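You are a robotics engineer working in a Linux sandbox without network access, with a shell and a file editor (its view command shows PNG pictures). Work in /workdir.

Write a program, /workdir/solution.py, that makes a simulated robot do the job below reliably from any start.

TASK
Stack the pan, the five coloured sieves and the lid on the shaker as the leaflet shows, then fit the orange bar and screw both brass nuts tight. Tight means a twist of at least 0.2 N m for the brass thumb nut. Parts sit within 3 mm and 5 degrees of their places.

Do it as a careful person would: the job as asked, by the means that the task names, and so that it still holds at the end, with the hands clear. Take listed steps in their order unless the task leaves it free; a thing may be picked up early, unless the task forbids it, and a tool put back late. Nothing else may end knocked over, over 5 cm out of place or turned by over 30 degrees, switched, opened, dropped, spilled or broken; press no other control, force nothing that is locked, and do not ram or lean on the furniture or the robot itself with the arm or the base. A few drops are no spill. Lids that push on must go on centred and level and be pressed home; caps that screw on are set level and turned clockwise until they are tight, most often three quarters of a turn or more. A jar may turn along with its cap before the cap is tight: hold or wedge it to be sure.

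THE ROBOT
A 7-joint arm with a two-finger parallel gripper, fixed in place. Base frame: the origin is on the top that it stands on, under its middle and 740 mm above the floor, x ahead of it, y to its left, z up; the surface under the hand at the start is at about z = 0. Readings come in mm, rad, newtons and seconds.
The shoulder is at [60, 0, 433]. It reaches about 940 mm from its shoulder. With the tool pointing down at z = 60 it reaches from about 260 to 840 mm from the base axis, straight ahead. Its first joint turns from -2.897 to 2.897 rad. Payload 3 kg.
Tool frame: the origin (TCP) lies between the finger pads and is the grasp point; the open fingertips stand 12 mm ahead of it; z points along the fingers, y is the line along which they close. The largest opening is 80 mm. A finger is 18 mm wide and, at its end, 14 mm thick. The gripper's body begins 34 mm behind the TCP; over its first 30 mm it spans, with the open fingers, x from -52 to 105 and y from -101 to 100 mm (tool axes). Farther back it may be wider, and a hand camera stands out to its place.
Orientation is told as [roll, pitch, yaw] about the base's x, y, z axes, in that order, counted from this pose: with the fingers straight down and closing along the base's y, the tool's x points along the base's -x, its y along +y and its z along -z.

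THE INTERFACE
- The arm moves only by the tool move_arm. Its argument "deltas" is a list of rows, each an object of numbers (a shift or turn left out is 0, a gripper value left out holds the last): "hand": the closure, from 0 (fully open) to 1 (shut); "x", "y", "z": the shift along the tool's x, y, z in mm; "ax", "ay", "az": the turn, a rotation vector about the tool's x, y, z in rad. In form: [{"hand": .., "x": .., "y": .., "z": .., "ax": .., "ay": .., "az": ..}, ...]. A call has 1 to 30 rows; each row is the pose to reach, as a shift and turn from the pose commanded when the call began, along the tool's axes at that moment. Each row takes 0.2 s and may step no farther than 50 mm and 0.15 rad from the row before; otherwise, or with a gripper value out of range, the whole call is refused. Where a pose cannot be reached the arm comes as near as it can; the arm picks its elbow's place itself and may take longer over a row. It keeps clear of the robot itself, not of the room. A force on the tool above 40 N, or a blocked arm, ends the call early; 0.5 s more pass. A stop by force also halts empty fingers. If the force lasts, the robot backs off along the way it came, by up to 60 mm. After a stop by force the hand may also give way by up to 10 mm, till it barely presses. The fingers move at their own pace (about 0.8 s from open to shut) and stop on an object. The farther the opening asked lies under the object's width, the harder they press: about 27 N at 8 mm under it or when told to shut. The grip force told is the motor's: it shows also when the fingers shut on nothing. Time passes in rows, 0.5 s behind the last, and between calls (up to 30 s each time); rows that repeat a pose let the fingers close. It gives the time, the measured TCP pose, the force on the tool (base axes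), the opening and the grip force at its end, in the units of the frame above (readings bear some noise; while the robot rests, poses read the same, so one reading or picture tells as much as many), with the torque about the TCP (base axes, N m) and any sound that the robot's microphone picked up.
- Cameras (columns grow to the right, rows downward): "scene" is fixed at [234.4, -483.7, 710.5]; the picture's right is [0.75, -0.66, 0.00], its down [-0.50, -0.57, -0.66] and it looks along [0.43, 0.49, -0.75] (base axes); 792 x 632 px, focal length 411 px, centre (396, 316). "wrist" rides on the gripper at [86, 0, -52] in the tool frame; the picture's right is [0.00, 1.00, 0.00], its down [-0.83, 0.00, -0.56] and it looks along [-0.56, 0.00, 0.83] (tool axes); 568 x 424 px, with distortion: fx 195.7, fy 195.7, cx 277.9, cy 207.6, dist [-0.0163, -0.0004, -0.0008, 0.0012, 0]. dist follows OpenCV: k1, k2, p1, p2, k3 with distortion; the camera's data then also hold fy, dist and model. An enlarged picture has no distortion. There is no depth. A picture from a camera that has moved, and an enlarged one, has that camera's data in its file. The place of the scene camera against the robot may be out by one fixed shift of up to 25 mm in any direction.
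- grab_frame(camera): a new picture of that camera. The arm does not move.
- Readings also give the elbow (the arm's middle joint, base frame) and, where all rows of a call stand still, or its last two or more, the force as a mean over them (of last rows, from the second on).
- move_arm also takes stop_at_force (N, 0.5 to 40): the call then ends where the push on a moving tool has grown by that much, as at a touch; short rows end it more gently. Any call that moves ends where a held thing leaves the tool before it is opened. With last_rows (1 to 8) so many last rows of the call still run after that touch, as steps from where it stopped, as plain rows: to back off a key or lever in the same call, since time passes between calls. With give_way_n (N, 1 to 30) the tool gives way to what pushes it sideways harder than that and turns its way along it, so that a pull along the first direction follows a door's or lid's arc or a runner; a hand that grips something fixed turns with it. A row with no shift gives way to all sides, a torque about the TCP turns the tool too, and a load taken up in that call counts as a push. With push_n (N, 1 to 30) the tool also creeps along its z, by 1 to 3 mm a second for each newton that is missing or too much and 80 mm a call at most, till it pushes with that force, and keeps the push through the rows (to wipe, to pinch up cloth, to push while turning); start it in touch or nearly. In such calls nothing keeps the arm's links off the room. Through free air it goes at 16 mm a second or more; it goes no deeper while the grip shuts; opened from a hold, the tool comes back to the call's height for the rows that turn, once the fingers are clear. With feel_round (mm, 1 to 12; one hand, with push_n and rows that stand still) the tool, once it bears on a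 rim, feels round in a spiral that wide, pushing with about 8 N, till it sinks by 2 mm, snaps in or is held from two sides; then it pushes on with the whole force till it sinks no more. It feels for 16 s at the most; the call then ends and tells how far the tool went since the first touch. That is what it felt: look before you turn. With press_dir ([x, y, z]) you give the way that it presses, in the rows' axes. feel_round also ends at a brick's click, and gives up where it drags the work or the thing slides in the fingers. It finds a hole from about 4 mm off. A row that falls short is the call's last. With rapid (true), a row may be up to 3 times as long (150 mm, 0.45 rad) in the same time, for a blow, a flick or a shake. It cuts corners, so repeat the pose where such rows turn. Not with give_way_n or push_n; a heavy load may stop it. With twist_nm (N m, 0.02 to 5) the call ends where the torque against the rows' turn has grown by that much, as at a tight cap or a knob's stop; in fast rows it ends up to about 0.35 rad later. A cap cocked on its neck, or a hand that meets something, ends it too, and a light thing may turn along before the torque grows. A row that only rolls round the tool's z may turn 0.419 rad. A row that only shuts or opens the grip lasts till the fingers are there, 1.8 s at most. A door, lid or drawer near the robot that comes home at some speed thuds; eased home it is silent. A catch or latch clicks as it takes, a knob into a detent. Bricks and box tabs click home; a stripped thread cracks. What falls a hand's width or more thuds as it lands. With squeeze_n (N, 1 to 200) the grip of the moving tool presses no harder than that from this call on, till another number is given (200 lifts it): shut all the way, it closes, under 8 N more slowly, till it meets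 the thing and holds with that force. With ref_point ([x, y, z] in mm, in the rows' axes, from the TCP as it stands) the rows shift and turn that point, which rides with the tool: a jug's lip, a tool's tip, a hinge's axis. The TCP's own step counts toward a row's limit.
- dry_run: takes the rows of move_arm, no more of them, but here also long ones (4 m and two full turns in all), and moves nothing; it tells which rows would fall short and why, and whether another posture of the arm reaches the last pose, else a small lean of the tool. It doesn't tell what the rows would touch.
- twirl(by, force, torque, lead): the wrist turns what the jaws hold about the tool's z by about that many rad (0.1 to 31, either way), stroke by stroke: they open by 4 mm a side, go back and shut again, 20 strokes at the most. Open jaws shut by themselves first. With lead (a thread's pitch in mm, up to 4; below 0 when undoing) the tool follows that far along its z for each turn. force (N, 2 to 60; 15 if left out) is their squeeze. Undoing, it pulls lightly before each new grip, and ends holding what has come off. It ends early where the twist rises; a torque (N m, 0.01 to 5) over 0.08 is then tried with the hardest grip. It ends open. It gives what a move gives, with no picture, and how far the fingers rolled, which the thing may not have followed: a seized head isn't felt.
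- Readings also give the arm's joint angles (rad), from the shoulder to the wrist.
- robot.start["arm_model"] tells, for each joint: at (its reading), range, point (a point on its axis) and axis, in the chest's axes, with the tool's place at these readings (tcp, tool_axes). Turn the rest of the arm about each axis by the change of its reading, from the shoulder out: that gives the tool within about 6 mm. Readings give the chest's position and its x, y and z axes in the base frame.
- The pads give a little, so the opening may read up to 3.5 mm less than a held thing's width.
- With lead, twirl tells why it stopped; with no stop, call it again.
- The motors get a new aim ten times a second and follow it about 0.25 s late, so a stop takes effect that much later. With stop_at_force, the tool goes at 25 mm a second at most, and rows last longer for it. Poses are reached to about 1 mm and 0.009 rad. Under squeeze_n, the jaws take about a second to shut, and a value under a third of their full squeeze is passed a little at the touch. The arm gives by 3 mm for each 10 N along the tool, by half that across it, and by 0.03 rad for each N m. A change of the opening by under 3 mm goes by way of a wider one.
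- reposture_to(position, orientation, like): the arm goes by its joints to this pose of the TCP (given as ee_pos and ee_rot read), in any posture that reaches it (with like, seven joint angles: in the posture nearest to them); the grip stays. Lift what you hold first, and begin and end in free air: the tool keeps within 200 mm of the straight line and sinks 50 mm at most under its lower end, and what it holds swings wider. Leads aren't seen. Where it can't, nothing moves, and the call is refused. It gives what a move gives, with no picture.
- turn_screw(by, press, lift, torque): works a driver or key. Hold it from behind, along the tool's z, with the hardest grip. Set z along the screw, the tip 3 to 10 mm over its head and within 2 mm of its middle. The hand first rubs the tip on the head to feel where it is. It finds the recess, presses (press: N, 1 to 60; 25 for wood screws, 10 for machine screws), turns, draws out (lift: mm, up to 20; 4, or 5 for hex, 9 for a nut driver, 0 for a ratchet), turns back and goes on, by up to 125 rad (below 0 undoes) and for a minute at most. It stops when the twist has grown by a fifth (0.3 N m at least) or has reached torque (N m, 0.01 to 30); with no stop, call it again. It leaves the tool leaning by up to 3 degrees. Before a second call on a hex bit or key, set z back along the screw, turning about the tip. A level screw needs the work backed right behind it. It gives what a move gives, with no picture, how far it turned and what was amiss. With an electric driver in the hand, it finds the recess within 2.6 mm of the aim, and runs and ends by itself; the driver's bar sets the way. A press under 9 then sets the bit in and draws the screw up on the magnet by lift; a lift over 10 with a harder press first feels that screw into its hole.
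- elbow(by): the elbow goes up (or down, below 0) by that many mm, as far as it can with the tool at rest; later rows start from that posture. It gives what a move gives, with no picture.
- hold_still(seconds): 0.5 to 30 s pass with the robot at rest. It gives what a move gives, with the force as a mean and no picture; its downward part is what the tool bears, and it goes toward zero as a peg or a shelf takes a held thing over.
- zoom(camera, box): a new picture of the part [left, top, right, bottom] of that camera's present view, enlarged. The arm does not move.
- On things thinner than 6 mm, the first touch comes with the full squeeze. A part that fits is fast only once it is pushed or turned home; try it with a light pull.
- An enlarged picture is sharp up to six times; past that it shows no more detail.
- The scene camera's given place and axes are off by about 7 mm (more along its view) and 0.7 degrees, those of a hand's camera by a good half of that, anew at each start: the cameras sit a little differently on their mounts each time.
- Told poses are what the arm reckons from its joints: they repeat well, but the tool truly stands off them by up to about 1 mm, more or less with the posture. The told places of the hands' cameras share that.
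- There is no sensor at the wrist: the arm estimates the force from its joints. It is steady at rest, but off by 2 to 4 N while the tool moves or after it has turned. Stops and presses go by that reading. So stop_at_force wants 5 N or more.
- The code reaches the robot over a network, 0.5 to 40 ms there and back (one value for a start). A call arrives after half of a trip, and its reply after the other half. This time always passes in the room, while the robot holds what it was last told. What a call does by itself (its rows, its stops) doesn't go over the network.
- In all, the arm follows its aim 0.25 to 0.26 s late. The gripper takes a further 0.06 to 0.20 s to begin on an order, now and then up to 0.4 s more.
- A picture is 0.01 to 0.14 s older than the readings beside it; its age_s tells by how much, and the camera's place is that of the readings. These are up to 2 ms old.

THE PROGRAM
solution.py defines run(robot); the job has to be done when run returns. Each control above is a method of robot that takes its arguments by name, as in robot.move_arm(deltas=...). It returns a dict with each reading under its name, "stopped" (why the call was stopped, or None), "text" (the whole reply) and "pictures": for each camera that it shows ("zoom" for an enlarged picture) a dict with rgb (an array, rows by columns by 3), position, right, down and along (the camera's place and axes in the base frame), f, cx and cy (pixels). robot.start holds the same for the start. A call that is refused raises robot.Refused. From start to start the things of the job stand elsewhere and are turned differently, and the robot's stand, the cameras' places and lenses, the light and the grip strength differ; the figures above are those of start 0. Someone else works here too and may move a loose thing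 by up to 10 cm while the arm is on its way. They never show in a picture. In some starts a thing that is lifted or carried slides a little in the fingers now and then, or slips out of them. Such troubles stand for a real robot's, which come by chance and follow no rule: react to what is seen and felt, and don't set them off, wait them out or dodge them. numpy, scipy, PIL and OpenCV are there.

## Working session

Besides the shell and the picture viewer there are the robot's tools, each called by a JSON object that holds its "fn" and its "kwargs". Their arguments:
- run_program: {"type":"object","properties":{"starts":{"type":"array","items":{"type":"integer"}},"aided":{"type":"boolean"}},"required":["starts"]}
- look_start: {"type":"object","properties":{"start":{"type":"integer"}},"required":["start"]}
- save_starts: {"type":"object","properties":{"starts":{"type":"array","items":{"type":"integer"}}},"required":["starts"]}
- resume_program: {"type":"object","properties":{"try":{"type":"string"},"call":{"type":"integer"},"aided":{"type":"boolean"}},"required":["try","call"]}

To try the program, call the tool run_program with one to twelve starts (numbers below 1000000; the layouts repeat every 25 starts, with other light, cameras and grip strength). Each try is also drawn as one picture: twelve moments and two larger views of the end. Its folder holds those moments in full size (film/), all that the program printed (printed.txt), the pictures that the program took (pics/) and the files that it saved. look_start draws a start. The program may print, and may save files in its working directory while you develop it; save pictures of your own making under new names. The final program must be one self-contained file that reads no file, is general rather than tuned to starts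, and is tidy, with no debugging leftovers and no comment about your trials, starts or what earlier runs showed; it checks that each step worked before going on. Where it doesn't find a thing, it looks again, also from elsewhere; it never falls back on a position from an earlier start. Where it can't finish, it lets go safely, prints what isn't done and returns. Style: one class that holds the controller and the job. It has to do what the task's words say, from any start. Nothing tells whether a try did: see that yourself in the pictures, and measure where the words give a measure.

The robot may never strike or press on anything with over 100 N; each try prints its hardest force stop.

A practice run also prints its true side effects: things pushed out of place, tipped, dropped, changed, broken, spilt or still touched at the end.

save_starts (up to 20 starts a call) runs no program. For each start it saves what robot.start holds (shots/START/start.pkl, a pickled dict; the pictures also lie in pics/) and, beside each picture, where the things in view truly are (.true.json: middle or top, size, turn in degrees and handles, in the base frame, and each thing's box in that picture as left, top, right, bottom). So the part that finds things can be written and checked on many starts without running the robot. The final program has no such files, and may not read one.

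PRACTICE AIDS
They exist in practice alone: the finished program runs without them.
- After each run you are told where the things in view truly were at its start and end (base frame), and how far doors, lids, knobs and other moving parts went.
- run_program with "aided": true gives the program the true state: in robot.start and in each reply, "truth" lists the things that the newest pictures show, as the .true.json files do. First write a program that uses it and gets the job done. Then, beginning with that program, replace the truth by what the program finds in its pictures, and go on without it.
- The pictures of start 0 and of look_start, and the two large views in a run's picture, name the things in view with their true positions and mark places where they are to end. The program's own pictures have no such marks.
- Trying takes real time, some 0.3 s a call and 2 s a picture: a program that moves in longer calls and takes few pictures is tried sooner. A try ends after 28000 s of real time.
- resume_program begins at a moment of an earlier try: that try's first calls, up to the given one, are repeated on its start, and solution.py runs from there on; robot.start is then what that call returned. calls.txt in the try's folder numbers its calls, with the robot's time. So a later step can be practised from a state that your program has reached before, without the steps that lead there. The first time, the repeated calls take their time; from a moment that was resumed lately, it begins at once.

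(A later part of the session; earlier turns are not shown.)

```bash
cd /workdir/dev; ls; cat build.sh; cat st.sh; cat w.sh; cat d2.py; wc -l s0_head.py s1_vision.py s2_arm.py s3_job.py
```

```text
a.png
arm.py
b.png
ba.py
build.sh
col.pkl
col2.pkl
col3.pkl
col4.pkl
d1.py
d2.py
d3.py
dev_058.py
e1.py
e10.py
e11.py
e12.py
e13.py
e14.py
e15.py
e16.py
e17.py
e18.py
e19.py
e2.py
e3.py
e3h.py
e4.py
e5.py
e53.py
e54.py
e55.py
e56.py
e57.py
e6.py
e7.py
e8.py
e9.py
ed.py
final_055.py
final_058.py
geo.py
he0.npy
kin.py
lab
labres.pkl
lay.pkl
leaf.pkl
lib0.py
m0.png
m1.py
m18.png
m9.png
mont.py
nuts.pkl
o0.txt
o1.txt
old
p1.py
p2.py
p3.py
pano.py
panos
s0_head.py
s0_v052.py
s0_v053.py
s0_v054.py
s0_v055.py
s0_v058.py
s1_v047.py
s1_v052.py
s1_v054.py
s1_v058.py
s1_vision.py
s2_arm.py
s2_v054.py
s2_v058.py
s3_job.py
s3_v026.py
s3_v030.py
s3_v038.py
s3_v045.py
s3_v046.py
s3_v052.py
s3_v053.py
s3_v054.py
s3_v055.py
s3_v058.py
shk.pkl
show.py
show2.py
st.sh
sv.py
t1.py
t10.py
t11.py
t12.py
t13.py
t14.py
t15.py
t16.py
t17.py
t18.py
t19.py
t2.py
t20.py
t21.py
t22.py
t23.py
t24.py
t25.py
t26.py
t27.py
t28.py
t29.py
t3.py
t30.py
t31.py
t32.py
t33.py
t34.py
t35.py
t36.py
t37.py
t38.py
t39.py
t4.py
t40.py
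t41.py
t42.py
t43.py
t44.py
t45.py
t46.py
t47.py
t48.py
t49.py
t5.py
t50.py
t51.py
t52.py
t53.py
t54.py
t55.py
t56.py
t57.py
t58.py
t59.py
t6.py
t60.py
t61.py
t62.py
t63.py
t64.py
t65.py
t7.py
t8.py
t9.py
tmp.py
util.py
w.sh
#!/bin/bash
cd /workdir/dev; cat s0_head.py s1_vision.py s2_arm.py s3_job.py > sv.py; cat sv.py "$@" > ../solution.py; python3 -c "import ast;ast.parse(open('/workdir/solution.py').read())"; wc -l ../solution.py
#!/bin/bash
# summary of a run
cd /workdir/runs; for d in $(ls -d $1_* | sort -t t -k3 -n); do echo "== $d"; grep 'PRINT\|CRASH\|END' $d/out.txt | cut -c1-150; echo "   strokes" $(grep '  stroke ' $d/out.txt | awk '{print $4}'); done
#!/bin/bash
awk -v a=$2 -v b=$3 '$1>=a && $1<=b' /workdir/runs/${1/_/_start}/out.txt | grep -v ' route\| mv ' | cut -c1-${4:-170}


import pickle, time, traceback, builtins, sys
np.set_printoptions(precision=2,suppress=True,linewidth=200)
OUT=open('out.txt','w'); LOG=[]; ME=[]
def say(*a): builtins.print(f"{ME[0].t if ME else 0:6.1f}",*a,file=OUT,flush=True)
SEEN=Counter()
def print(*a):
    say('PRINT',*a); SEEN[str(a[0])]+=1
    if 'nowhere' in str(a[0]) or SEEN[str(a[0])]>3 and 'slipped' not in str(a[0]): raise KeyError('give up')
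def rel(T):
    s=ME[0]; L=inverse(s.shaker)@T if s.shaker is not None else T
    return f"({L[0,3]:.1f},{L[1,3]:.1f},{L[2,3]:.1f}|z {L[0,2]:.3f},{L[1,2]:.3f},{L[2,2]:.1f}|x {np.degrees(np.arctan2(L[1,0],L[0,0])):.0f})"
_locate=locate; LAST=[None]
def locate(*a):
    r=_locate(*a); LAST[0]=r; return r
_scr=scrutinize; SC=[None]
def scrutinize(*a):
    SC[0]=_scr(*a); return SC[0]
class Dev(SieveStacker):
    t=0
    def note(self,reply,*a,**k):
        self.t=reply['time_s']; self.reply=reply
        try: return super().note(reply,*a,**k)
        finally:
            tx=reply['text']
            if reply['stopped'] or any(w in tx for w in('reach','leant','thud','crack','rolled')): say('  NOTE',sys._getframe(1).f_code.co_name,rel(self.tool) if ME else '',reply['force'],self.opening,self.joints if '40 N' in tx else '','|'.join(l for l in tx.split('\n') if l.split(':')[0] not in reply or l.startswith(('stopped','sound')))[:260])
    def enlarge(self,box):
        v=super().enlarge(box); d={k:x for k,x in vars(v).items() if k not in('slopes','rgb')}
        f=sys._getframe(1); names=[]
        while f: names.append(f.f_code.co_name); f=f.f_back
        d.update(rgb=v.rgb.astype(np.uint8),tag=[n for n in names if n in vars(SieveStacker) and n not in('look','measure','work','fit','persist')],mount=self.mount,opening=self.opening,t=self.t); LOG.append(d); return v
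    def measure(self,name,expected,*a,**k):
        r=super().measure(name,expected,*a,**k); p,q=LAST[0]; LOG[-1].update(name=name,expected=expected,pose=p,quality=q,args=a)
        say('  meas',len(LOG)-1,'/'.join(LOG[-1]['tag'][:3]),name,f"q{q:.2f}",rel(p),'d',step_between(expected,p)[:3].round(1),'' if r is None or form_of(name)!='sieve' else 'LAB %.1f -> %.1f'%(np.degrees(yaw_of(inverse(p)@r)),np.degrees(yaw_of(inverse(self.shaker)@r))) if self.turn_known else 'NOLAB'); return r
    def plan(self,ways,*a,**k):
        t=time.time(); r=super().plan(ways,*a,**k); who=sys._getframe(1).f_code.co_name
        if who!='visit' and sys._getframe(2).f_code.co_name!='rate_grips': say(' plan',who,f"{time.time()-t:.1f}s",r and (f"{r.cost:.1f}",rel(r.poses[0]),rel(r.poses[-1]),str(r.joints)))
        return r
    def route(self,goal,**k):
        t=time.time(); r=super().route(goal,**k)
        if k: say('  LAX')
        if len(r)>1 or time.time()-t>2: say('  route',f"{time.time()-t:.1f}s",*[rel(link_poses(q)[6]) for q in r[:-1]])
        return r
    def travel(self,goal):
        super().travel(goal); e=np.linalg.norm(link_poses(goal)[:,:3,3]-link_poses(self.joints)[:,:3,3],axis=1)
        if e.max()>8: say('  posture off',e.round(0),self.joints-goal)
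    def survey(self,*a):
        t=time.time(); super().survey(*a); say(' survey',f"{time.time()-t:.1f}s",*[p.name+rel(p.pose).split('|')[0]+(f" tilt {tilt_of(p.pose):.2f}" if tilt_of(p.pose)>.02 else '')+')' for p in self.loose],'leaflet',apply(inverse(self.shaker),self.leaflet[:,:3].mean(0)).round() if len(self.leaflet) else None,'clutter',len(self.clutter))
    def move(self,goal,*a,**k):
        r=super().move(goal,*a,**k); who=sys._getframe(1).f_code.co_name
        if who in('lower_onto','slide_clear'): say('   mv',who,(step_between(goal,self.tool)*[1,1,1,1e3,1e3,1e3]).round(1),self.reply['force'],self.opening)
        return r
    def stroke(self,nut,angle,sq,steps=1):
        r=super().stroke(nut,angle,sq,steps)
        if steps>1: say('  stroke',angle,'%.2f%s'%(r[0],'+' if r[1] else '-'),rel(self.tool).split('|')[0])
        return r
    def pick_up(self,*a):
        super().pick_up(*a); self.grip=max(self.grip,self.reply['finger_force'])
    grip=0
    def examine(self,part):
        r=super().examine(part); p=SC[0]; LOG[-1].update(name=part.name,expected=part.pose,pose=p.pose,quality=1-p.doubt)
        if r or sys._getframe(1).f_code.co_name!='search': say('  exam',len(LOG)-1,sys._getframe(1).f_code.co_name,part.name,f"q{1-p.doubt:.2f}",bool(r),rel(p.pose),'d',step_between(part.pose,p.pose)[:3].round(1))
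        return r
    def take_bearings(self):
        super().take_bearings(); say(' bearings mount',step_between(self.told_mount,self.mount)*[1,1,1,1e3,1e3,1e3],'drift',self.drift*201,'q %.2f'%LAST[0][1],rel(LAST[0][0]))
    def fit(self,target):
        say('FIT',target.name); return super().fit(target)
def run(robot):
    if 'wrist' not in robot.start['pictures']: robot.start['pictures']=robot.grab_frame(camera='wrist')['pictures']
    s=Dev(robot); ME.append(s); t=time.time()
    try: s.work()
    except Exception: say('CRASH',traceback.format_exc())
    say('END grip',s.grip,'real',round(time.time()-t),'shaker',s.shaker[:2,3],np.degrees(yaw_of(s.shaker)).round(1))
    pickle.dump((s.shaker,LOG),open('log.pkl','wb'))
    pickle.dump({k:v for k,v in vars(s).items() if k not in('robot','lens','reply','view')},open('state.pkl','wb'))
  276 s0_head.py
  490 s1_vision.py
  145 s2_arm.py
  797 s3_job.py
 1708 total
```

```bash
cd /workdir/dev; cat s0_head.py; cat s1_vision.py | head -420
```

```text
"""Builds the sieve stack on the shaker and clamps it with the bar and the two nuts.

Lengths are in mm and angles in rad. A pose is a 4 x 4 matrix in the base frame. A part's own
frame has its origin in the middle of its foot, with z pointing up through it.
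"""
import itertools
from collections import Counter
from contextlib import suppress
from functools import cache
from types import SimpleNamespace

import cv2
import numpy as np
from scipy.sparse.csgraph import dijkstra
from scipy.spatial.distance import cdist
from scipy.spatial.transform import Rotation

# ------------------------------------------------------------------------------------- the kit

STACK = ("pan", "blue", "green", "yellow", "red", "black", "lid")  # as on the leaflet, bottom up
SEAT_Z = 36.0        # top of the shaker's mat
NEST_PITCH = 24.0    # height that each nested sieve adds
ROD_X = 74.0         # each rod's distance from the shaker's middle
BAR_Z = 208.0        # the rods' shoulders
NUT_Z = 220.0        # top of the fitted bar
STUD_TOP = 237.0
THREAD_START = 227.5  # a nut slips down the stud this far before its thread takes
THREAD_PITCH = 1.25
NUT_TORQUE = 0.2     # N m
LEAFLET_WIDTH, LEAFLET_HEIGHT, LEAFLET_LEAN = 420.0, 297.0, 0.47
LEAST_QUALITY = 0.55  # share of a shape's outline that must lie on edges for it to count as seen
MAP_STEP = 4

# Each part's hue (degrees), saturation and brightness compared with that of bare steel, in a
# picture that is balanced so that the wooden bench has this colour.
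BENCH_COLOUR = (174, 138, 96)
STEEL_BRIGHTNESS = 150
COLOURS = {"pan": (0, 0, 1.1), "blue": (227, 0.6, 1.41), "green": (127, 0.49, 1.21),
           "yellow": (47, 0.65, 1.65), "red": (4, 0.69, 1.45), "black": (0, 0, 0.53),
           "lid": (0, 0, 0.5), "bar": (21, 0.66, 1.33), "nut": (35, 0.8, 0.88)}

# The solid: tubes (inner radius, outer radius, bottom, top) and boxes (half x, half y, top).
# Its clear edges: circles, holes and the underside's circles (x, radius, z), frames (half x,
# half y, z) and the flanks of posts (x, radius, bottom, top); face is the height of the clearest.
# paint and steel: circles along which its colour and its bare steel show. grips: where the
# fingertips go (x, y, z); there the part is width thick and the fingers open to gape.
# overlap: how far it sinks into its seat. labels: the two paper labels on its y axis (radius,
# bottom, top, half the angle that each spans).
SHAPES = {
    "sieve": dict(
        half=(39, 39), height=30, face=30,
        tubes=[(0, 34, 0, 1), (36, 38.8, 6, 7.8), (36.5, 37.7, 1, 29)],
        circles=[(0, 38.85, 29.45), (0, 36.2, 29.45), (0, 39.25, 7.8), (0, 38, 8.3),
                 (0, 36.25, 19.8)],
        paint=[(0, 37.5, 30), (0, 36.2, 24.5)], steel=[(0, 24, 7), (0, 36.2, 14)],
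        labels=(38.35, 12, 23, 0.425),
        grips=[(0, 37, 15), (0, -37, 15)], width=3, gape=22, overlap=6),
    "lid": dict(
        half=(39, 39), height=27, face=9,
        tubes=[(0, 34, 0, 6), (0, 38.5, 6, 8.6), (0, 11.5, 9, 26.5)],
        circles=[(0, 38.7, 8.7), (0, 11.7, 26.7), (0, 11.9, 8.85)],
        paint=[(0, 6, 27)],
        grips=[(0, 0, 12)], width=23.5, gape=40, overlap=6),
    "nut": dict(
        half=(13.5, 13.5), height=14, face=14,
        tubes=[(4.3, 7.8, 0, 4), (4.3, 12.3, 4, 14)],
        circles=[(0, 12.44, 14), (0, 13.1, 4.6), (0, 8, -0.1)], holes=[(0, 4.14, 14)],
        underside=[(0, 4.14, 0), (0, 7.95, 0), (0, 12.44, 4), (0, 13.1, 13.3)],
        posts=[(0, 13.25, 5.5, 12.5), (0, 7.95, 0.5, 3.5)],
        paint=[(0, 8.5, 14), (0, 13, 9), (0, 10.5, 4)],
        grips=[(0, 0, 2.5)], width=25.5, gape=37, overlap=STUD_TOP - THREAD_START),
    "bar": dict(
        half=(90, 12), height=12, face=12,
        boxes=[(90, 12, 12)], frames=[(90, 12, 0), (90, 12, 12)],
        circles=[], holes=[(x, 4.65, 12) for x in (-ROD_X, ROD_X)],
        paint=[(x, 7, 12) for x in (-50, 0, 50)],
        grips=[(x, 0, 2.5) for x in (0, -30, 30)], width=24, gape=35, overlap=STUD_TOP - BAR_Z),
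    "shaker": dict(
        boxes=[(87.5, 45.5, 34.5)], tubes=[(36.3, 40.7, 35, 40.5)], frames=[(88, 46, 35)],
        circles=[(0, 41.05, 41), (0, 36.1, 41)] + [
            (x, radius, z) for x in (-ROD_X, ROD_X) for radius, z in ((7, BAR_Z), (3, STUD_TOP))],
        posts=[(x, radius, bottom, top) for x in (-ROD_X, ROD_X)
               for radius, bottom, top in ((6.95, 150, 203), (3.97, 214, 234))]),
}

# ------------------------------------------------------------------------------------ geometry


def shift(x=0.0, y=0.0, z=0.0):
    pose = np.eye(4)
    pose[:3, 3] = x, y, z
    return pose


def turn(x=0.0, y=0.0, z=0.0):
    """The pose that turns by this rotation vector."""
    pose = np.eye(4)
    pose[:3, :3] = cv2.Rodrigues(np.array([x, y, z], float))[0]
    return pose


FINGERS_DOWN = turn(y=np.pi)
inverse = np.linalg.inv


def apply(pose, points):
    return np.asarray(points) @ pose[:3, :3].T + pose[:3, 3]


def unit(vectors):
    return vectors / (np.linalg.norm(vectors, axis=-1, keepdims=True) + 1e-12)


def nudged(pose, step):
    """The pose after a shift and a turn (six numbers) along its own axes."""
    return pose @ shift(*step[:3]) @ turn(*step[3:])


def step_between(start, end):
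    """The six numbers that nudge one pose into the other."""
    change = inverse(start) @ end
    return np.r_[change[:3, 3], Rotation.from_matrix(change[:3, :3]).as_rotvec()]


def distance(pose, other):
    return np.linalg.norm(pose[:3, 3] - other[:3, 3])


def tilt_of(pose):
    return np.arccos(np.clip(pose[2, 2], -1, 1))


def yaw_of(pose):
    return np.arctan2(pose[1, 0] - pose[0, 1], pose[0, 0] + pose[1, 1])


def levelled(pose, z):
    """The pose set upright at this height."""
    return shift(pose[0, 3], pose[1, 3], z) @ turn(z=yaw_of(pose))


def ring(radius, z, count, x=0.0):
    angles = np.arange(count) * 2 * np.pi / count
    return np.c_[x + radius * np.cos(angles), radius * np.sin(angles), np.full(count, z)]


def lattice(*axes):
    """Every combination of the values given for each axis, as rows."""
    return np.stack(np.meshgrid(*axes, indexing="ij"), -1).reshape(-1, len(axes)).astype(float)


def span(half, step):
    """Values from -half to half, zero among them, at most step apart."""
    return np.linspace(-half, half, 2 * int(np.ceil(half / step)) + 1)


def balls_at(points, radius):
    return np.c_[points, np.full(len(points), radius)]


# --------------------------------------------------------------------------------------- parts


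# How a part may rest on a surface. Only the nut is apt to tumble.
UPRIGHT = np.eye(4)
ON_ITS_SIDE = shift(z=13.5) @ turn(y=np.pi / 2) @ shift(z=-9)
UPSIDE_DOWN = shift(z=14) @ turn(y=np.pi)
HOVER = 50.0  # how far above a part the hand stops to look at it
LEANS = (0, 0.15, -0.15, 0.3, -0.3, 0.45, -0.42, 0.6, 0.8)  # any more, and the hand meets the bench


def form_of(name):
    return name if name in SHAPES else "sieve"


def make_part(name, pose, doubt=0.0, rest=UPRIGHT):
    return SimpleNamespace(name=name, shape=SHAPES[form_of(name)], pose=pose, doubt=doubt,
                           rest=rest)


def footing(part):
    """The pose of the surface that a part rests on."""
    return part.pose @ inverse(part.rest)


def is_round(shape):
    return "frames" not in shape


def same_looks(shape, rest=UPRIGHT):
    """The turns about the vertical after which a resting shape looks the same."""
    count = 24 if is_round(shape) and "labels" not in shape and abs(rest[2, 2]) > 0.5 else 2
    return [turn(z=2 * np.pi * i / count) for i in range(count)]


def leeway(shape, sideways, upward, tilt):
    """How far each of the six numbers of a shape's pose may be off."""
    yaw = 1e-3 if is_round(shape) else sideways / 70
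    return np.array([sideways, sideways, upward, tilt, tilt, yaw])


def sits_at(pose, target, play=2.5):
    """Whether a measured pose, if there is one, is the target's, to within play in height."""
    if pose is None:
        return False
    error = inverse(target.pose) @ pose
    if "labels" in target.shape and abs(np.sin(yaw_of(error))) > 0.06:
        return False
    x, y, z = error[:3, 3]
    return np.hypot(x, y) < 2.8 and abs(z) + np.hypot(*pose[2, :2] * target.shape["half"]) < play


def covers(part, point, margin):
    """Whether a point lies over or under a part."""
    (x, y, _), (length, width) = apply(inverse(part.pose), point), part.shape["half"]
    return np.hypot(max(abs(x) - length + width, 0), y) < width + margin


def distinct(sightings):
    """The least doubtful sighting of each part. What looks like a nut on the bar is its hole."""
    parts = []
    for part in sorted(sightings, key=lambda sighting: (sighting.name == "nut", sighting.doubt)):
        if not any(covers(other, part.pose[:3, 3], 9) for other in parts):
            parts.append(part)
    return parts


def fingertips_at(x, y, z, lean=0.0):
    """The tool pose, leaning about the line that the fingers close along, with their tips at z."""
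    return shift(x, y, z + 12 * np.cos(lean) + 9 * abs(np.sin(lean))) @ FINGERS_DOWN @ turn(y=lean)


def approaches(part, places, cost):
    """The ways of bringing the fingertips down to some places at a part; squarely costs least."""
    base, ways = footing(part), []
    tips = lattice([-9, 9], np.array([-1, 1]) * (part.shape["gape"] / 2 + 14), 12)
    for place, lean in itertools.product(places, LEANS):
        hover, work = (base @ place @ fingertips_at(0, 0, z, lean) for z in (HOVER, 0))
        if apply(work, tips)[:, 2].min() > 1:
            slant = tilt_of(inverse(part.pose) @ work @ FINGERS_DOWN)
            ways.append((cost + 20 * slant * (3 + slant), [hover, work]))
    return ways


def handholds(part):
    """Where the fingertips may go to draw a part along the bench, and how far they are open.

    They press on its top or reach into it; a far sieve is hooked by one finger of the open hand.
    """
    if form_of(part.name) == "sieve":
        hook = shift(0, 32, 27.5) @ turn(x=-0.24) @ shift(0, 40)
        return [([shift(z=23)], 0), ([hook, hook @ turn(z=np.pi)], 80)]
    return [([shift(z=part.shape["height"])], 0)]


def bulk(part):
    """A part's upper faces as balls (x, y, z, radius)."""
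    shape = part.shape
    points = [lattice(span(x - 2, 12), span(y - 2, 25), top - 2)
              for x, y, top in shape.get("boxes", ())]
    points += [ring(outer - 2, top - 2, int(8 + outer / 2.5))
               for _, outer, _, top in shape.get("tubes", ())[-2:]]
    points.append(ring(shape["half"][1] / 2, 2, 6))
    return balls_at(apply(part.pose, np.concatenate(points)), 2.5)


def shaker_bulk(pose):
    """The shaker's base with its knob (either way round), feet, rods and studs, as balls."""
    balls = np.concatenate([
        lattice(span(87, 10), span(45, 15), SEAT_Z - 8, 8), [(60, -52, 17, 9), (-60, 52, 17, 9)],
        lattice([-104, 104], span(6, 6), 0, 7),
        lattice([-ROD_X, ROD_X], 0, np.arange(BAR_Z - 4, SEAT_Z, -6), 7.5),
        lattice([-ROD_X, ROD_X], 0, np.arange(STUD_TOP - 3, BAR_Z, -5), 4.5)])
    return np.c_[apply(pose, balls[:, :3]), balls[:, 3]]


# ------------------------------------------------------------------------------------ pictures


def gradients(rgb):
    """An image with its colour slopes and their noise level."""
    rgb = rgb.astype(np.float32)
    smooth = cv2.GaussianBlur(rgb, (0, 0), 1.1)
    gx, gy = (cv2.Sobel(smooth, -1, *order, scale=1 / 8) for order in ((1, 0), (0, 1)))
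    grain = np.percentile(np.sqrt((gx ** 2 + gy ** 2).sum(-1)), 35)
    return dict(rgb=rgb, slopes=(gx, gy), grain=max(0.25, grain))


def make_view(picture):
    """A picture with its camera."""
    axes = np.array([picture["right"], picture["down"], picture["along"]], float)
    return SimpleNamespace(
        **gradients(picture["rgb"]), eye=np.array(picture["position"], float),
        axes=Rotation.from_matrix(axes).as_matrix(), f=picture["f"],
        centre=np.array([picture["cx"], picture["cy"]]) - 0.5, hand=None)


def camera_pose(view):
    pose = shift(*view.eye)
    pose[:3, :3] = view.axes.T
    return pose


def place_camera(view, pose):
    view.eye, view.axes = pose[:3, 3], pose[:3, :3].T


def project(view, points):
    local = (points - view.eye) @ view.axes.T
    return view.f * local[..., :2] / np.maximum(local[..., 2:], 1e-3) + view.centre


def pixels_per_mm(view, points):
    return view.f / np.maximum((points - view.eye) @ view.axes[2], 1.0)


def read(image, pixels, outside=0.0):
    """The image's values at a 2-D array of pixel places."""
    return cv2.remap(image, pixels.astype(np.float32), None, cv2.INTER_LINEAR,
                     borderValue=(outside,) * 4)


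def in_sight(view, points):
    """Which points lie within the picture and not behind the gripper."""
    pixels = project(view, points)
    seen = ((pixels > 2) & (pixels < np.array(view.rgb.shape[1::-1]) - 3)).all(-1)
    if view.hand is not None:
        to_tool = inverse(view.tool)
        eye = apply(to_tool, view.eye)
        rays = apply(to_tool, points) - eye + 1e-9
        for low, high in view.hand:
            a, b = (low - eye) / rays, (high - eye) / rays
            enter, leave = np.minimum(a, b).max(-1), np.maximum(a, b).min(-1)
            seen &= (enter > leave) | (enter > 1) | (leave < 0)
    return seen


def unhidden(shape, pose, view, points):
    """Which points, given in a shape's frame, show in the view."""
    rays = unit(apply(inverse(pose), view.eye) - points)
    x, y, z = (points[:, None] + rays[:, None] * np.arange(0.7, 90, 1.1)[:, None]).T
    radius, inside = np.hypot(x, y), np.zeros(x.shape, bool)
    for inner, outer, bottom, top in shape.get("tubes", ()):
        inside |= (radius >= inner) & (radius < outer) & (z > bottom) & (z < top)
    for half_x, half_y, top in shape.get("boxes", ()):
        inside |= (abs(x) < half_x) & (abs(y) < half_y) & (z > 0) & (z < top)
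    return ~inside.any(0) & in_sight(view, apply(pose, points))


def edges_of(shape, eye):
    """Points on a shape's edges and their tangents, in its frame."""
    edges, around = [], np.cross([0, 0, 1], ring(1, 0, 60))
    circles = shape["circles"] + shape.get("holes", [])
    for x, radius, z in circles if eye[2] > 0 else shape.get("underside", circles):
        edges.append((ring(radius, z, 60, x), around))
    for half_x, half_y, z in shape.get("frames", ()):
        edges.append((lattice(span(half_x - 3, 6), [-half_y, half_y], z), [1, 0, 0]))
        edges.append((lattice([-half_x, half_x], span(half_y - 3, 4), z), [0, 1, 0]))
    for x, radius, bottom, top in shape.get("posts", ()):
        graze = np.arccos(radius / max(radius, np.hypot(eye[0] - x, eye[1])))
        for angle in np.arctan2(eye[1], eye[0] - x) + np.array([-graze, graze]):
            edges.append((lattice(x + radius * np.cos(angle), radius * np.sin(angle),
                                  np.linspace(bottom, top, 10)), [0, 0, 1]))
    return (np.concatenate([points for points, _ in edges]),
            np.concatenate([np.broadcast_to(way, points.shape) for points, way in edges]))
< truncated lines 366-390 >
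...ur(field, (0, 0), blur)
    power = np.linalg.norm(field, axis=-1)
    around = cv2.GaussianBlur(power, (0, 0), 2 + 2 * blur)
    return field / (0.7 * power + 0.5 * around + float(2.5 * grain) ** 2)[..., None]


def best_match(shape, view, pose, freedom):
    """Searches round a pose, from coarse to fine, for the one whose outline lies best on edges.

    freedom: how far each of the pose's six numbers may be off.
    """
    points, normals = outline(shape, pose, view)
    if len(points) < 20:
        return pose
    thinning = len(points) // 160 + 1
    points, wanted = points[::thinning], doubled(normals[::thinning])
    levers = np.r_[1, 1, 1, np.sqrt((points ** 2).sum(1).mean() - (points ** 2).mean(0))]
    scale, chance = pixels_per_mm(view, pose[:3, 3]), np.random.default_rng(0)
    steps = chance.uniform(-1, 1, (1500, 6)) * freedom
    for coarseness in np.geomspace(max(1.2, (levers * freedom).max() / 4), 0.4, 6):
        turns = Rotation.from_rotvec(steps[:, 3:]).as_matrix()
        pixels = project(view, apply(pose, points @ turns.transpose(0, 2, 1) + steps[:, None, :3]))
        left, top = (max(0, int(pixels[..., i].min()) - 8) for i in (0, 1))
        right, bottom = (int(pixels[..., i].max()) + 8 for i in (0, 1))
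        field = edge_field([s[top:bottom, left:right] for s in view.slopes], view.grain,
                           np.clip(0.5 * coarseness * scale, 0.5, 10))
        scores = (read(field, pixels - (left, top)) * wanted).sum((1, 2))
        best = steps[np.argsort(-scores)[:25]]
        jitter = chance.normal(size=(600, 6)) * np.minimum(freedom, coarseness / levers) / 2
        steps = np.r_[best, np.repeat(best, 24, 0) + jitter].clip(np.negative(freedom), freedom)
    return nudged(pose, steps[0])


def edge_marks(shape, pose, view, reach):
    """The picture's edges that lie within reach (mm) of the outline's points."""
    points, normals = outline(shape, pose, view)
    if not len(points):
        return None
    world = apply(pose, points)
    pixels, scale = project(view, world), pixels_per_mm(view, world)
    taps = np.linspace(-1, 1, 31)
    offsets = np.maximum(reach * scale, 2.0)[:, None] * taps
    gx, gy = (read(s, pixels[:, None] + offsets[..., None] * normals[:, None])
              for s in view.slopes)
    nx, ny = normals.T[..., None, None]
    across = np.linalg.norm(gx * nx + gy * ny, axis=-1)
    along = np.linalg.norm(gx * ny - gy * nx, axis=-1)
    peak = (across > 2.5 * view.grain) & (across > 2 * along)
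    peak[:, 1:-1] &= (across[:, 1:-1] >= across[:, :-2]) & (across[:, 1:-1] > across[:, 2:])
    peak[:, [0, -1]] = False
    best = (peak * np.sqrt(across) * np.exp(-1.5 * taps ** 2)).argmax(1)
    found = peak.any(1)
    pixels += offsets[np.arange(len(points)), best, None] * normals
    return SimpleNamespace(view=view, points=points[found], normals=normals[found],
                           pixels=pixels[found], sought=len(points),
                           noise=np.hypot(0.6, 0.12 * scale[found]))


def misfit(marks, pose):
    """How far each edge mark lies off the outline, in units of its noise."""
    offsets = project(marks.view, apply(pose, marks.points)) - marks.pixels
    return (offsets * marks.normals).sum(1) / marks.noise


def solve(errors, step, freedom, rounds=5):
    """Adjusts step to make errors(step) small, giving little heed to those that stay large.

    freedom: how far each of step's numbers is likely to be from zero.
    """
    freedom = np.asarray(freedom, float)
    for _ in range(rounds):
        now = errors(step)
        slopes = np.array([errors(step + 1e-3 * row) - now for row in np.diag(freedom)]) * 1e3
        weighted = slopes / (1 + (now / max(1, 2 * np.median(abs(now)))) ** 2)
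        step = step - freedom * np.linalg.solve(weighted @ slopes.T + 9 * np.eye(len(step)),
                                                weighted @ now + 9 * step / freedom)
    return step


def locate(shape, view, expected, freedom, curved=False):
    """A shape's pose near the expected one, and the share of its outline that lies on edges.

    curved: an outline that is nearly straight counts for nothing, as it would fit any line.
    """
    pose = best_match(shape, view, expected, freedom)
    step = step_between(expected, pose)
    for reach in (1.3, 0.9, 0.8):
        marks = edge_marks(shape, pose, view, reach)
        if marks is None or len(marks.points) < 20:
            return pose, 0.0
        step = solve(lambda trial, m=marks: misfit(m, nudged(expected, trial)), step, freedom)
        pose = nudged(expected, step)
    normals = marks.normals[abs(misfit(marks, pose)) < 2]
    if curved and np.linalg.norm(doubled(normals).sum(0)) > 0.8 * len(normals):
        return pose, 0.0
    return pose, len(normals) / max(50, marks.sought)


def flatten(view, plane, half_x, half_y, step):
    """The picture laid out on a plane: the grid's points, their colours and which are seen."""
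    x, y = np.meshgrid(span(half_x, step), span(half_y, step))
    points = apply(plane, np.dstack([x, y, 0 * x]))
    return points, read(view.rgb, project(view, points)), in_sight(view, points)


def peaks(score, spacing, count, least):
    """Rows and columns of the highest local maxima."""
    tops = (score >= cv2.dilate(score, np.ones((spacing, spacing)))) & (score > least)
    return sorted(zip(*np.nonzero(tops)), key=lambda place: -score[place])[:count]


def turned_grid(half, step, yaw):
    """The coordinates of a square grid's points along axes that are turned by yaw."""
    x, y = np.meshgrid(*[np.arange(-(half // step), half // step + 1) * step] * 2)
    return x * np.cos(yaw) + y * np.sin(yaw), y * np.cos(yaw) - x * np.sin(yaw)


def zone_mean(image, zone):
    return cv2.filter2D(image.astype(np.float32), -1, (zone / zone.sum()).astype(np.float32))


def shaker_guesses(view, around, half, step):
    """Poses where the picture shows a bright ring on a dark mat within a bright border."""
    points, rgb, seen = flatten(view, shift(*around[:2], SEAT_Z + 3), half, half, step)
    light = np.log(rgb.mean(-1) + 20)
    radius = np.hypot(*turned_grid(110, step, 0))
    inner = zone_mean(light, radius < 32)
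    hoop = zone_mean(light, abs(radius - 38.5) < 3) - inner
    yaws = np.arange(18) * np.pi / 18
    scores = []
    for yaw in yaws:
        a, b = turned_grid(110, step, yaw)
        beyond = np.maximum(abs(a) - 87, abs(b) - 45)
        mat = (beyond < -3) & (radius > 45)
        dark = np.max([inner, zone_mean(light, mat & (a > 0)), zone_mean(light, mat & (a < 0))], 0)
        border = np.minimum(*(zone_mean(light, (abs(beyond - 4) < 4) & (side * b > 0))
                              for side in (-1, 1)))
        scores.append(border - dark)
    score = np.sqrt(np.max(scores, 0).clip(0) * hoop.clip(0))
    score *= zone_mean(seen, radius < 60) > 0.9
    return [shift(*points[i, j, :2]) @ turn(z=yaws[np.argmax([s[i, j] for s in scores])])
            for i, j in peaks(score, 25, 4, 0.08)]


def find_shaker(views, around, half):
    """The shaker's pose as the best of these views shows it, or None."""
    found = [(0.55, None)]
    for view in views:
        for pose in shaker_guesses(view, around, half, 3):
            pose, quality = locate(SHAPES["shaker"], view, pose, (10, 10, 10, 0.02, 0.02, 0.13))
            found.append((quality, levelled(pose, 0)))
    return max(found, key=lambda entry: entry[0])[1]


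def calibrate(views, mount, shaker):
    """The wrist camera's pose in the tool frame and the shaker's pose that best fit the views."""
    shape, marks = SHAPES["shaker"], []
    for view in views:
        pose, quality = locate(shape, view, shaker, (18, 18, 12, 0.02, 0.02, 0.05))
        if quality > 0.5:
            marks.append(edge_marks(shape, pose, view, 0.8))
    if len(marks) < 3:
        return None

    def poses(trial):
        for view in views:
            place_camera(view, view.tool @ nudged(mount, trial[:6]))
        return nudged(mount, trial[:6]), nudged(shaker, trial[6:])

    def errors(trial):
        pose = poses(trial)[1]
        return np.concatenate([misfit(m, pose) for m in marks])

    step = np.zeros(12)
    for _ in range(3):
        step = solve(errors, step, (4, 4, 4, 0.01, 0.01, 0.01, 10, 10, 0.2, 0.002, 0.002, 0.1))
        marks = [edge_marks(shape, poses(step)[1], m.view, 0.8) for m in marks]
    return poses(step)


def stitched(tiles):
    """One view made of enlarged pictures that were all taken from the same pose."""
    f = tiles[0].f
    corners = np.concatenate([(np.array([(1, 1), np.array(t.rgb.shape[1::-1]) - 2]) - t.centre)
                              * f / t.f for t in tiles])
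    centre, (width, height) = -corners.min(0), np.ptp(corners, axis=0).astype(int)
    rays = (np.dstack(np.meshgrid(np.arange(width), np.arange(height))) - centre) / f
    rgb = np.full((height, width, 3), np.nan, np.float32)
    for tile in tiles:
        rgb = np.where(np.isnan(rgb), read(tile.rgb, rays * tile.f + tile.centre, np.nan), rgb)
    return SimpleNamespace(**{**vars(tiles[0]), **gradients(np.nan_to_num(rgb)), "centre": centre})


def part_guesses(shape, view, area, count=10):
    """Upright poses on the table where the picture has edges like those of a shape's top face.

    area: a pose on the table with the half length and half width to search round it.
    """
    plane, half_x, half_y = area
    step = 1.0 if max(shape["half"]) < 20 else 2.0
    grid, rgb, _ = flatten(view, plane @ shift(z=shape["face"]), half_x, half_y, step)
    field = edge_field(gradients(rgb)["slopes"], view.grain, 0.8)
    points, tangents = edges_of(shape, np.array([0, 0, 1000]))
    top, reach = abs(points[:, 2] - shape["face"]) < 2, int(np.hypot(*shape["half"]) / step) + 1
    yaws = np.arange(0, np.pi, 0.07) if "frames" in shape else [0.0]
    score, which = np.zeros(grid.shape[:2], np.float32), np.zeros(grid.shape[:2])
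    for yaw in yaws:
        columns, rows, _ = np.rint(apply(turn(z=yaw), points[top]) / step).astype(int).T + reach
        kernel = np.zeros((2 * reach + 1, 2 * reach + 1, 2), np.float32)
        np.add.at(kernel, (rows, columns), -doubled(apply(turn(z=yaw), tangents[top])) / top.sum())
        match = sum(cv2.filter2D(field[..., i], -1, kernel[..., i]) for i in (0, 1))
        score, which = np.maximum(score, match), np.where(match > score, yaw, which)
    return [shift(*grid[place][:2], plane[2, 3]) @ turn(z=yaw_of(plane) + which[place])
            for place in peaks(score, 9, count, 0.22)]


def colour_balance(view, shaker):
    """The gains that undo the light's and the camera's cast on the bench round the shaker."""
    _, rgb, seen = flatten(view, shaker, 260, 240, MAP_STEP)
    return BENCH_COLOUR / np.median(rgb[seen], 0)


def shade(hue, saturation, brightness):
    """A colour as a point in a space where distance tells unlikeness."""
    angle = np.radians(hue)
    return np.array([saturation * np.cos(angle), saturation * np.sin(angle),
                     0.3 * np.log(brightness + 0.01)])


def shades_along(circles, shape, pose, view):
    """The colour of each of a shape's circles that shows in the view."""
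    shades = []
    for x, radius, z in circles:
        points = ring(radius, z, 60, x)
        points = apply(pose, points[unhidden(shape, pose, view, points)])
        if len(points):
            rgb = np.median(read(view.rgb, project(view, points)[None]), 1, keepdims=True)
            rgb *= view.balance / STEEL_BRIGHTNESS
            shades.append(shade(*cv2.cvtColor(rgb, cv2.COLOR_RGB2HSV)[0, 0]))
    return np.array(shades)


def identify(form, pose, view, names):
    """The named part that a thing of this form is most like in colour; None if it is like none."""
    shape = SHAPES[form]
    paint = shades_along(shape["paint"], shape, pose, view)
    steel = shades_along(shape.get("steel", ()), shape, pose, view)
    if not len(paint):
        return None
    chroma = max(paint[:, :2], key=np.linalg.norm)  # glare pales a colour
    seen = np.r_[chroma, paint[:, 2].mean() - (steel[:, 2].mean() if len(steel) else 0)]
    doubt, name = min((np.linalg.norm(seen - shade(*COLOURS[name])), name)
                      for name in names if form_of(name) == form)
    return make_part(name, pose, doubt) if doubt < 0.35 else None


def find_parts(view, area, names):
    """Those of the named parts that stand upright on the bench within an area."""
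    found = []
    for form in sorted(set(map(form_of, names))):
        shape = SHAPES[form]
        for guess in part_guesses(shape, view, area):
            pose, quality = locate(shape, view, guess, leeway(shape, 4, 1.5, 0.01))
            part = identify(form, pose, view, names) if quality > LEAST_QUALITY else None
            if part:
                found.append(make_part(part.name, levelled(pose, 0), part.doubt + 1 - quality))
    return found


def ways_to_lie(part):
    """The poses over the origin, each with its rest, in which a part may lie after a fall."""
    shape, level = part.shape, footing(part)[2, 3]
    if part.name == "nut":
        lies = [(shift(), UPRIGHT), (shift(), UPSIDE_DOWN)]
        lies += [(spin, ON_ITS_SIDE) for spin in same_looks(shape)[::2]]
    else:
        level = level - 12 if level > SEAT_Z + 12 else 0
        lies = [(shift(z=z), UPRIGHT) for z in (0, 12, 24, 36)]
        for slope in (turn(*axis) for axis in np.r_[ring(0.25, 0, 8), ring(0.55, 0, 12)]):
            lies.append((shift(z=np.hypot(*slope[2, :2] * shape["half"])) @ slope, UPRIGHT))
    surface = shift(z=level) @ turn(z=yaw_of(footing(part)))
    return [(surface @ base @ rest, rest) for base, rest in lies]


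def scrutinize(part, view):
    """How a part lies that shows about where expected: it may have tumbled or rest on things."""
    def tried(pose, rest, sideways, upward, tilt):
        yaw = leeway(part.shape, sideways, upward, tilt)[5] if abs(rest[2, 2]) > 0.5 else 0.3
        freedom = np.array([(sideways, sideways, upward), (tilt, tilt, yaw)]) @ abs(rest[:3, :3])
        pose, quality = locate(part.shape, view, pose, freedom.ravel(), is_round(part.shape))
        return make_part(part.name, pose, 1 - quality, rest)

    best = tried(part.pose, part.rest, 6, 3, 0.05)
    if best.doubt > 0.2:
        is_nut, others = part.name == "nut", []
        face = [0, 0, 9 if is_nut else part.shape["face"]]
        ray = apply(part.pose, face) - view.eye
        for pose, rest in ways_to_lie(part):
            point = apply(pose, face) - view.eye
            others.append(tried(shift(*ray * point[2] / ray[2] - point) @ pose, rest,
                                *((8, 1.5, 0.02) if is_nut else (12, 7, 0.18))))
        best = min([best] + [other for other in others if other.doubt < best.doubt - 0.06],
                   key=lambda each: each.doubt)
    base = footing(best)
    if base[2, 3] < 3 and tilt_of(base) < 0.06:
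        best.pose = levelled(base, 0) @ best.rest
    return best
```

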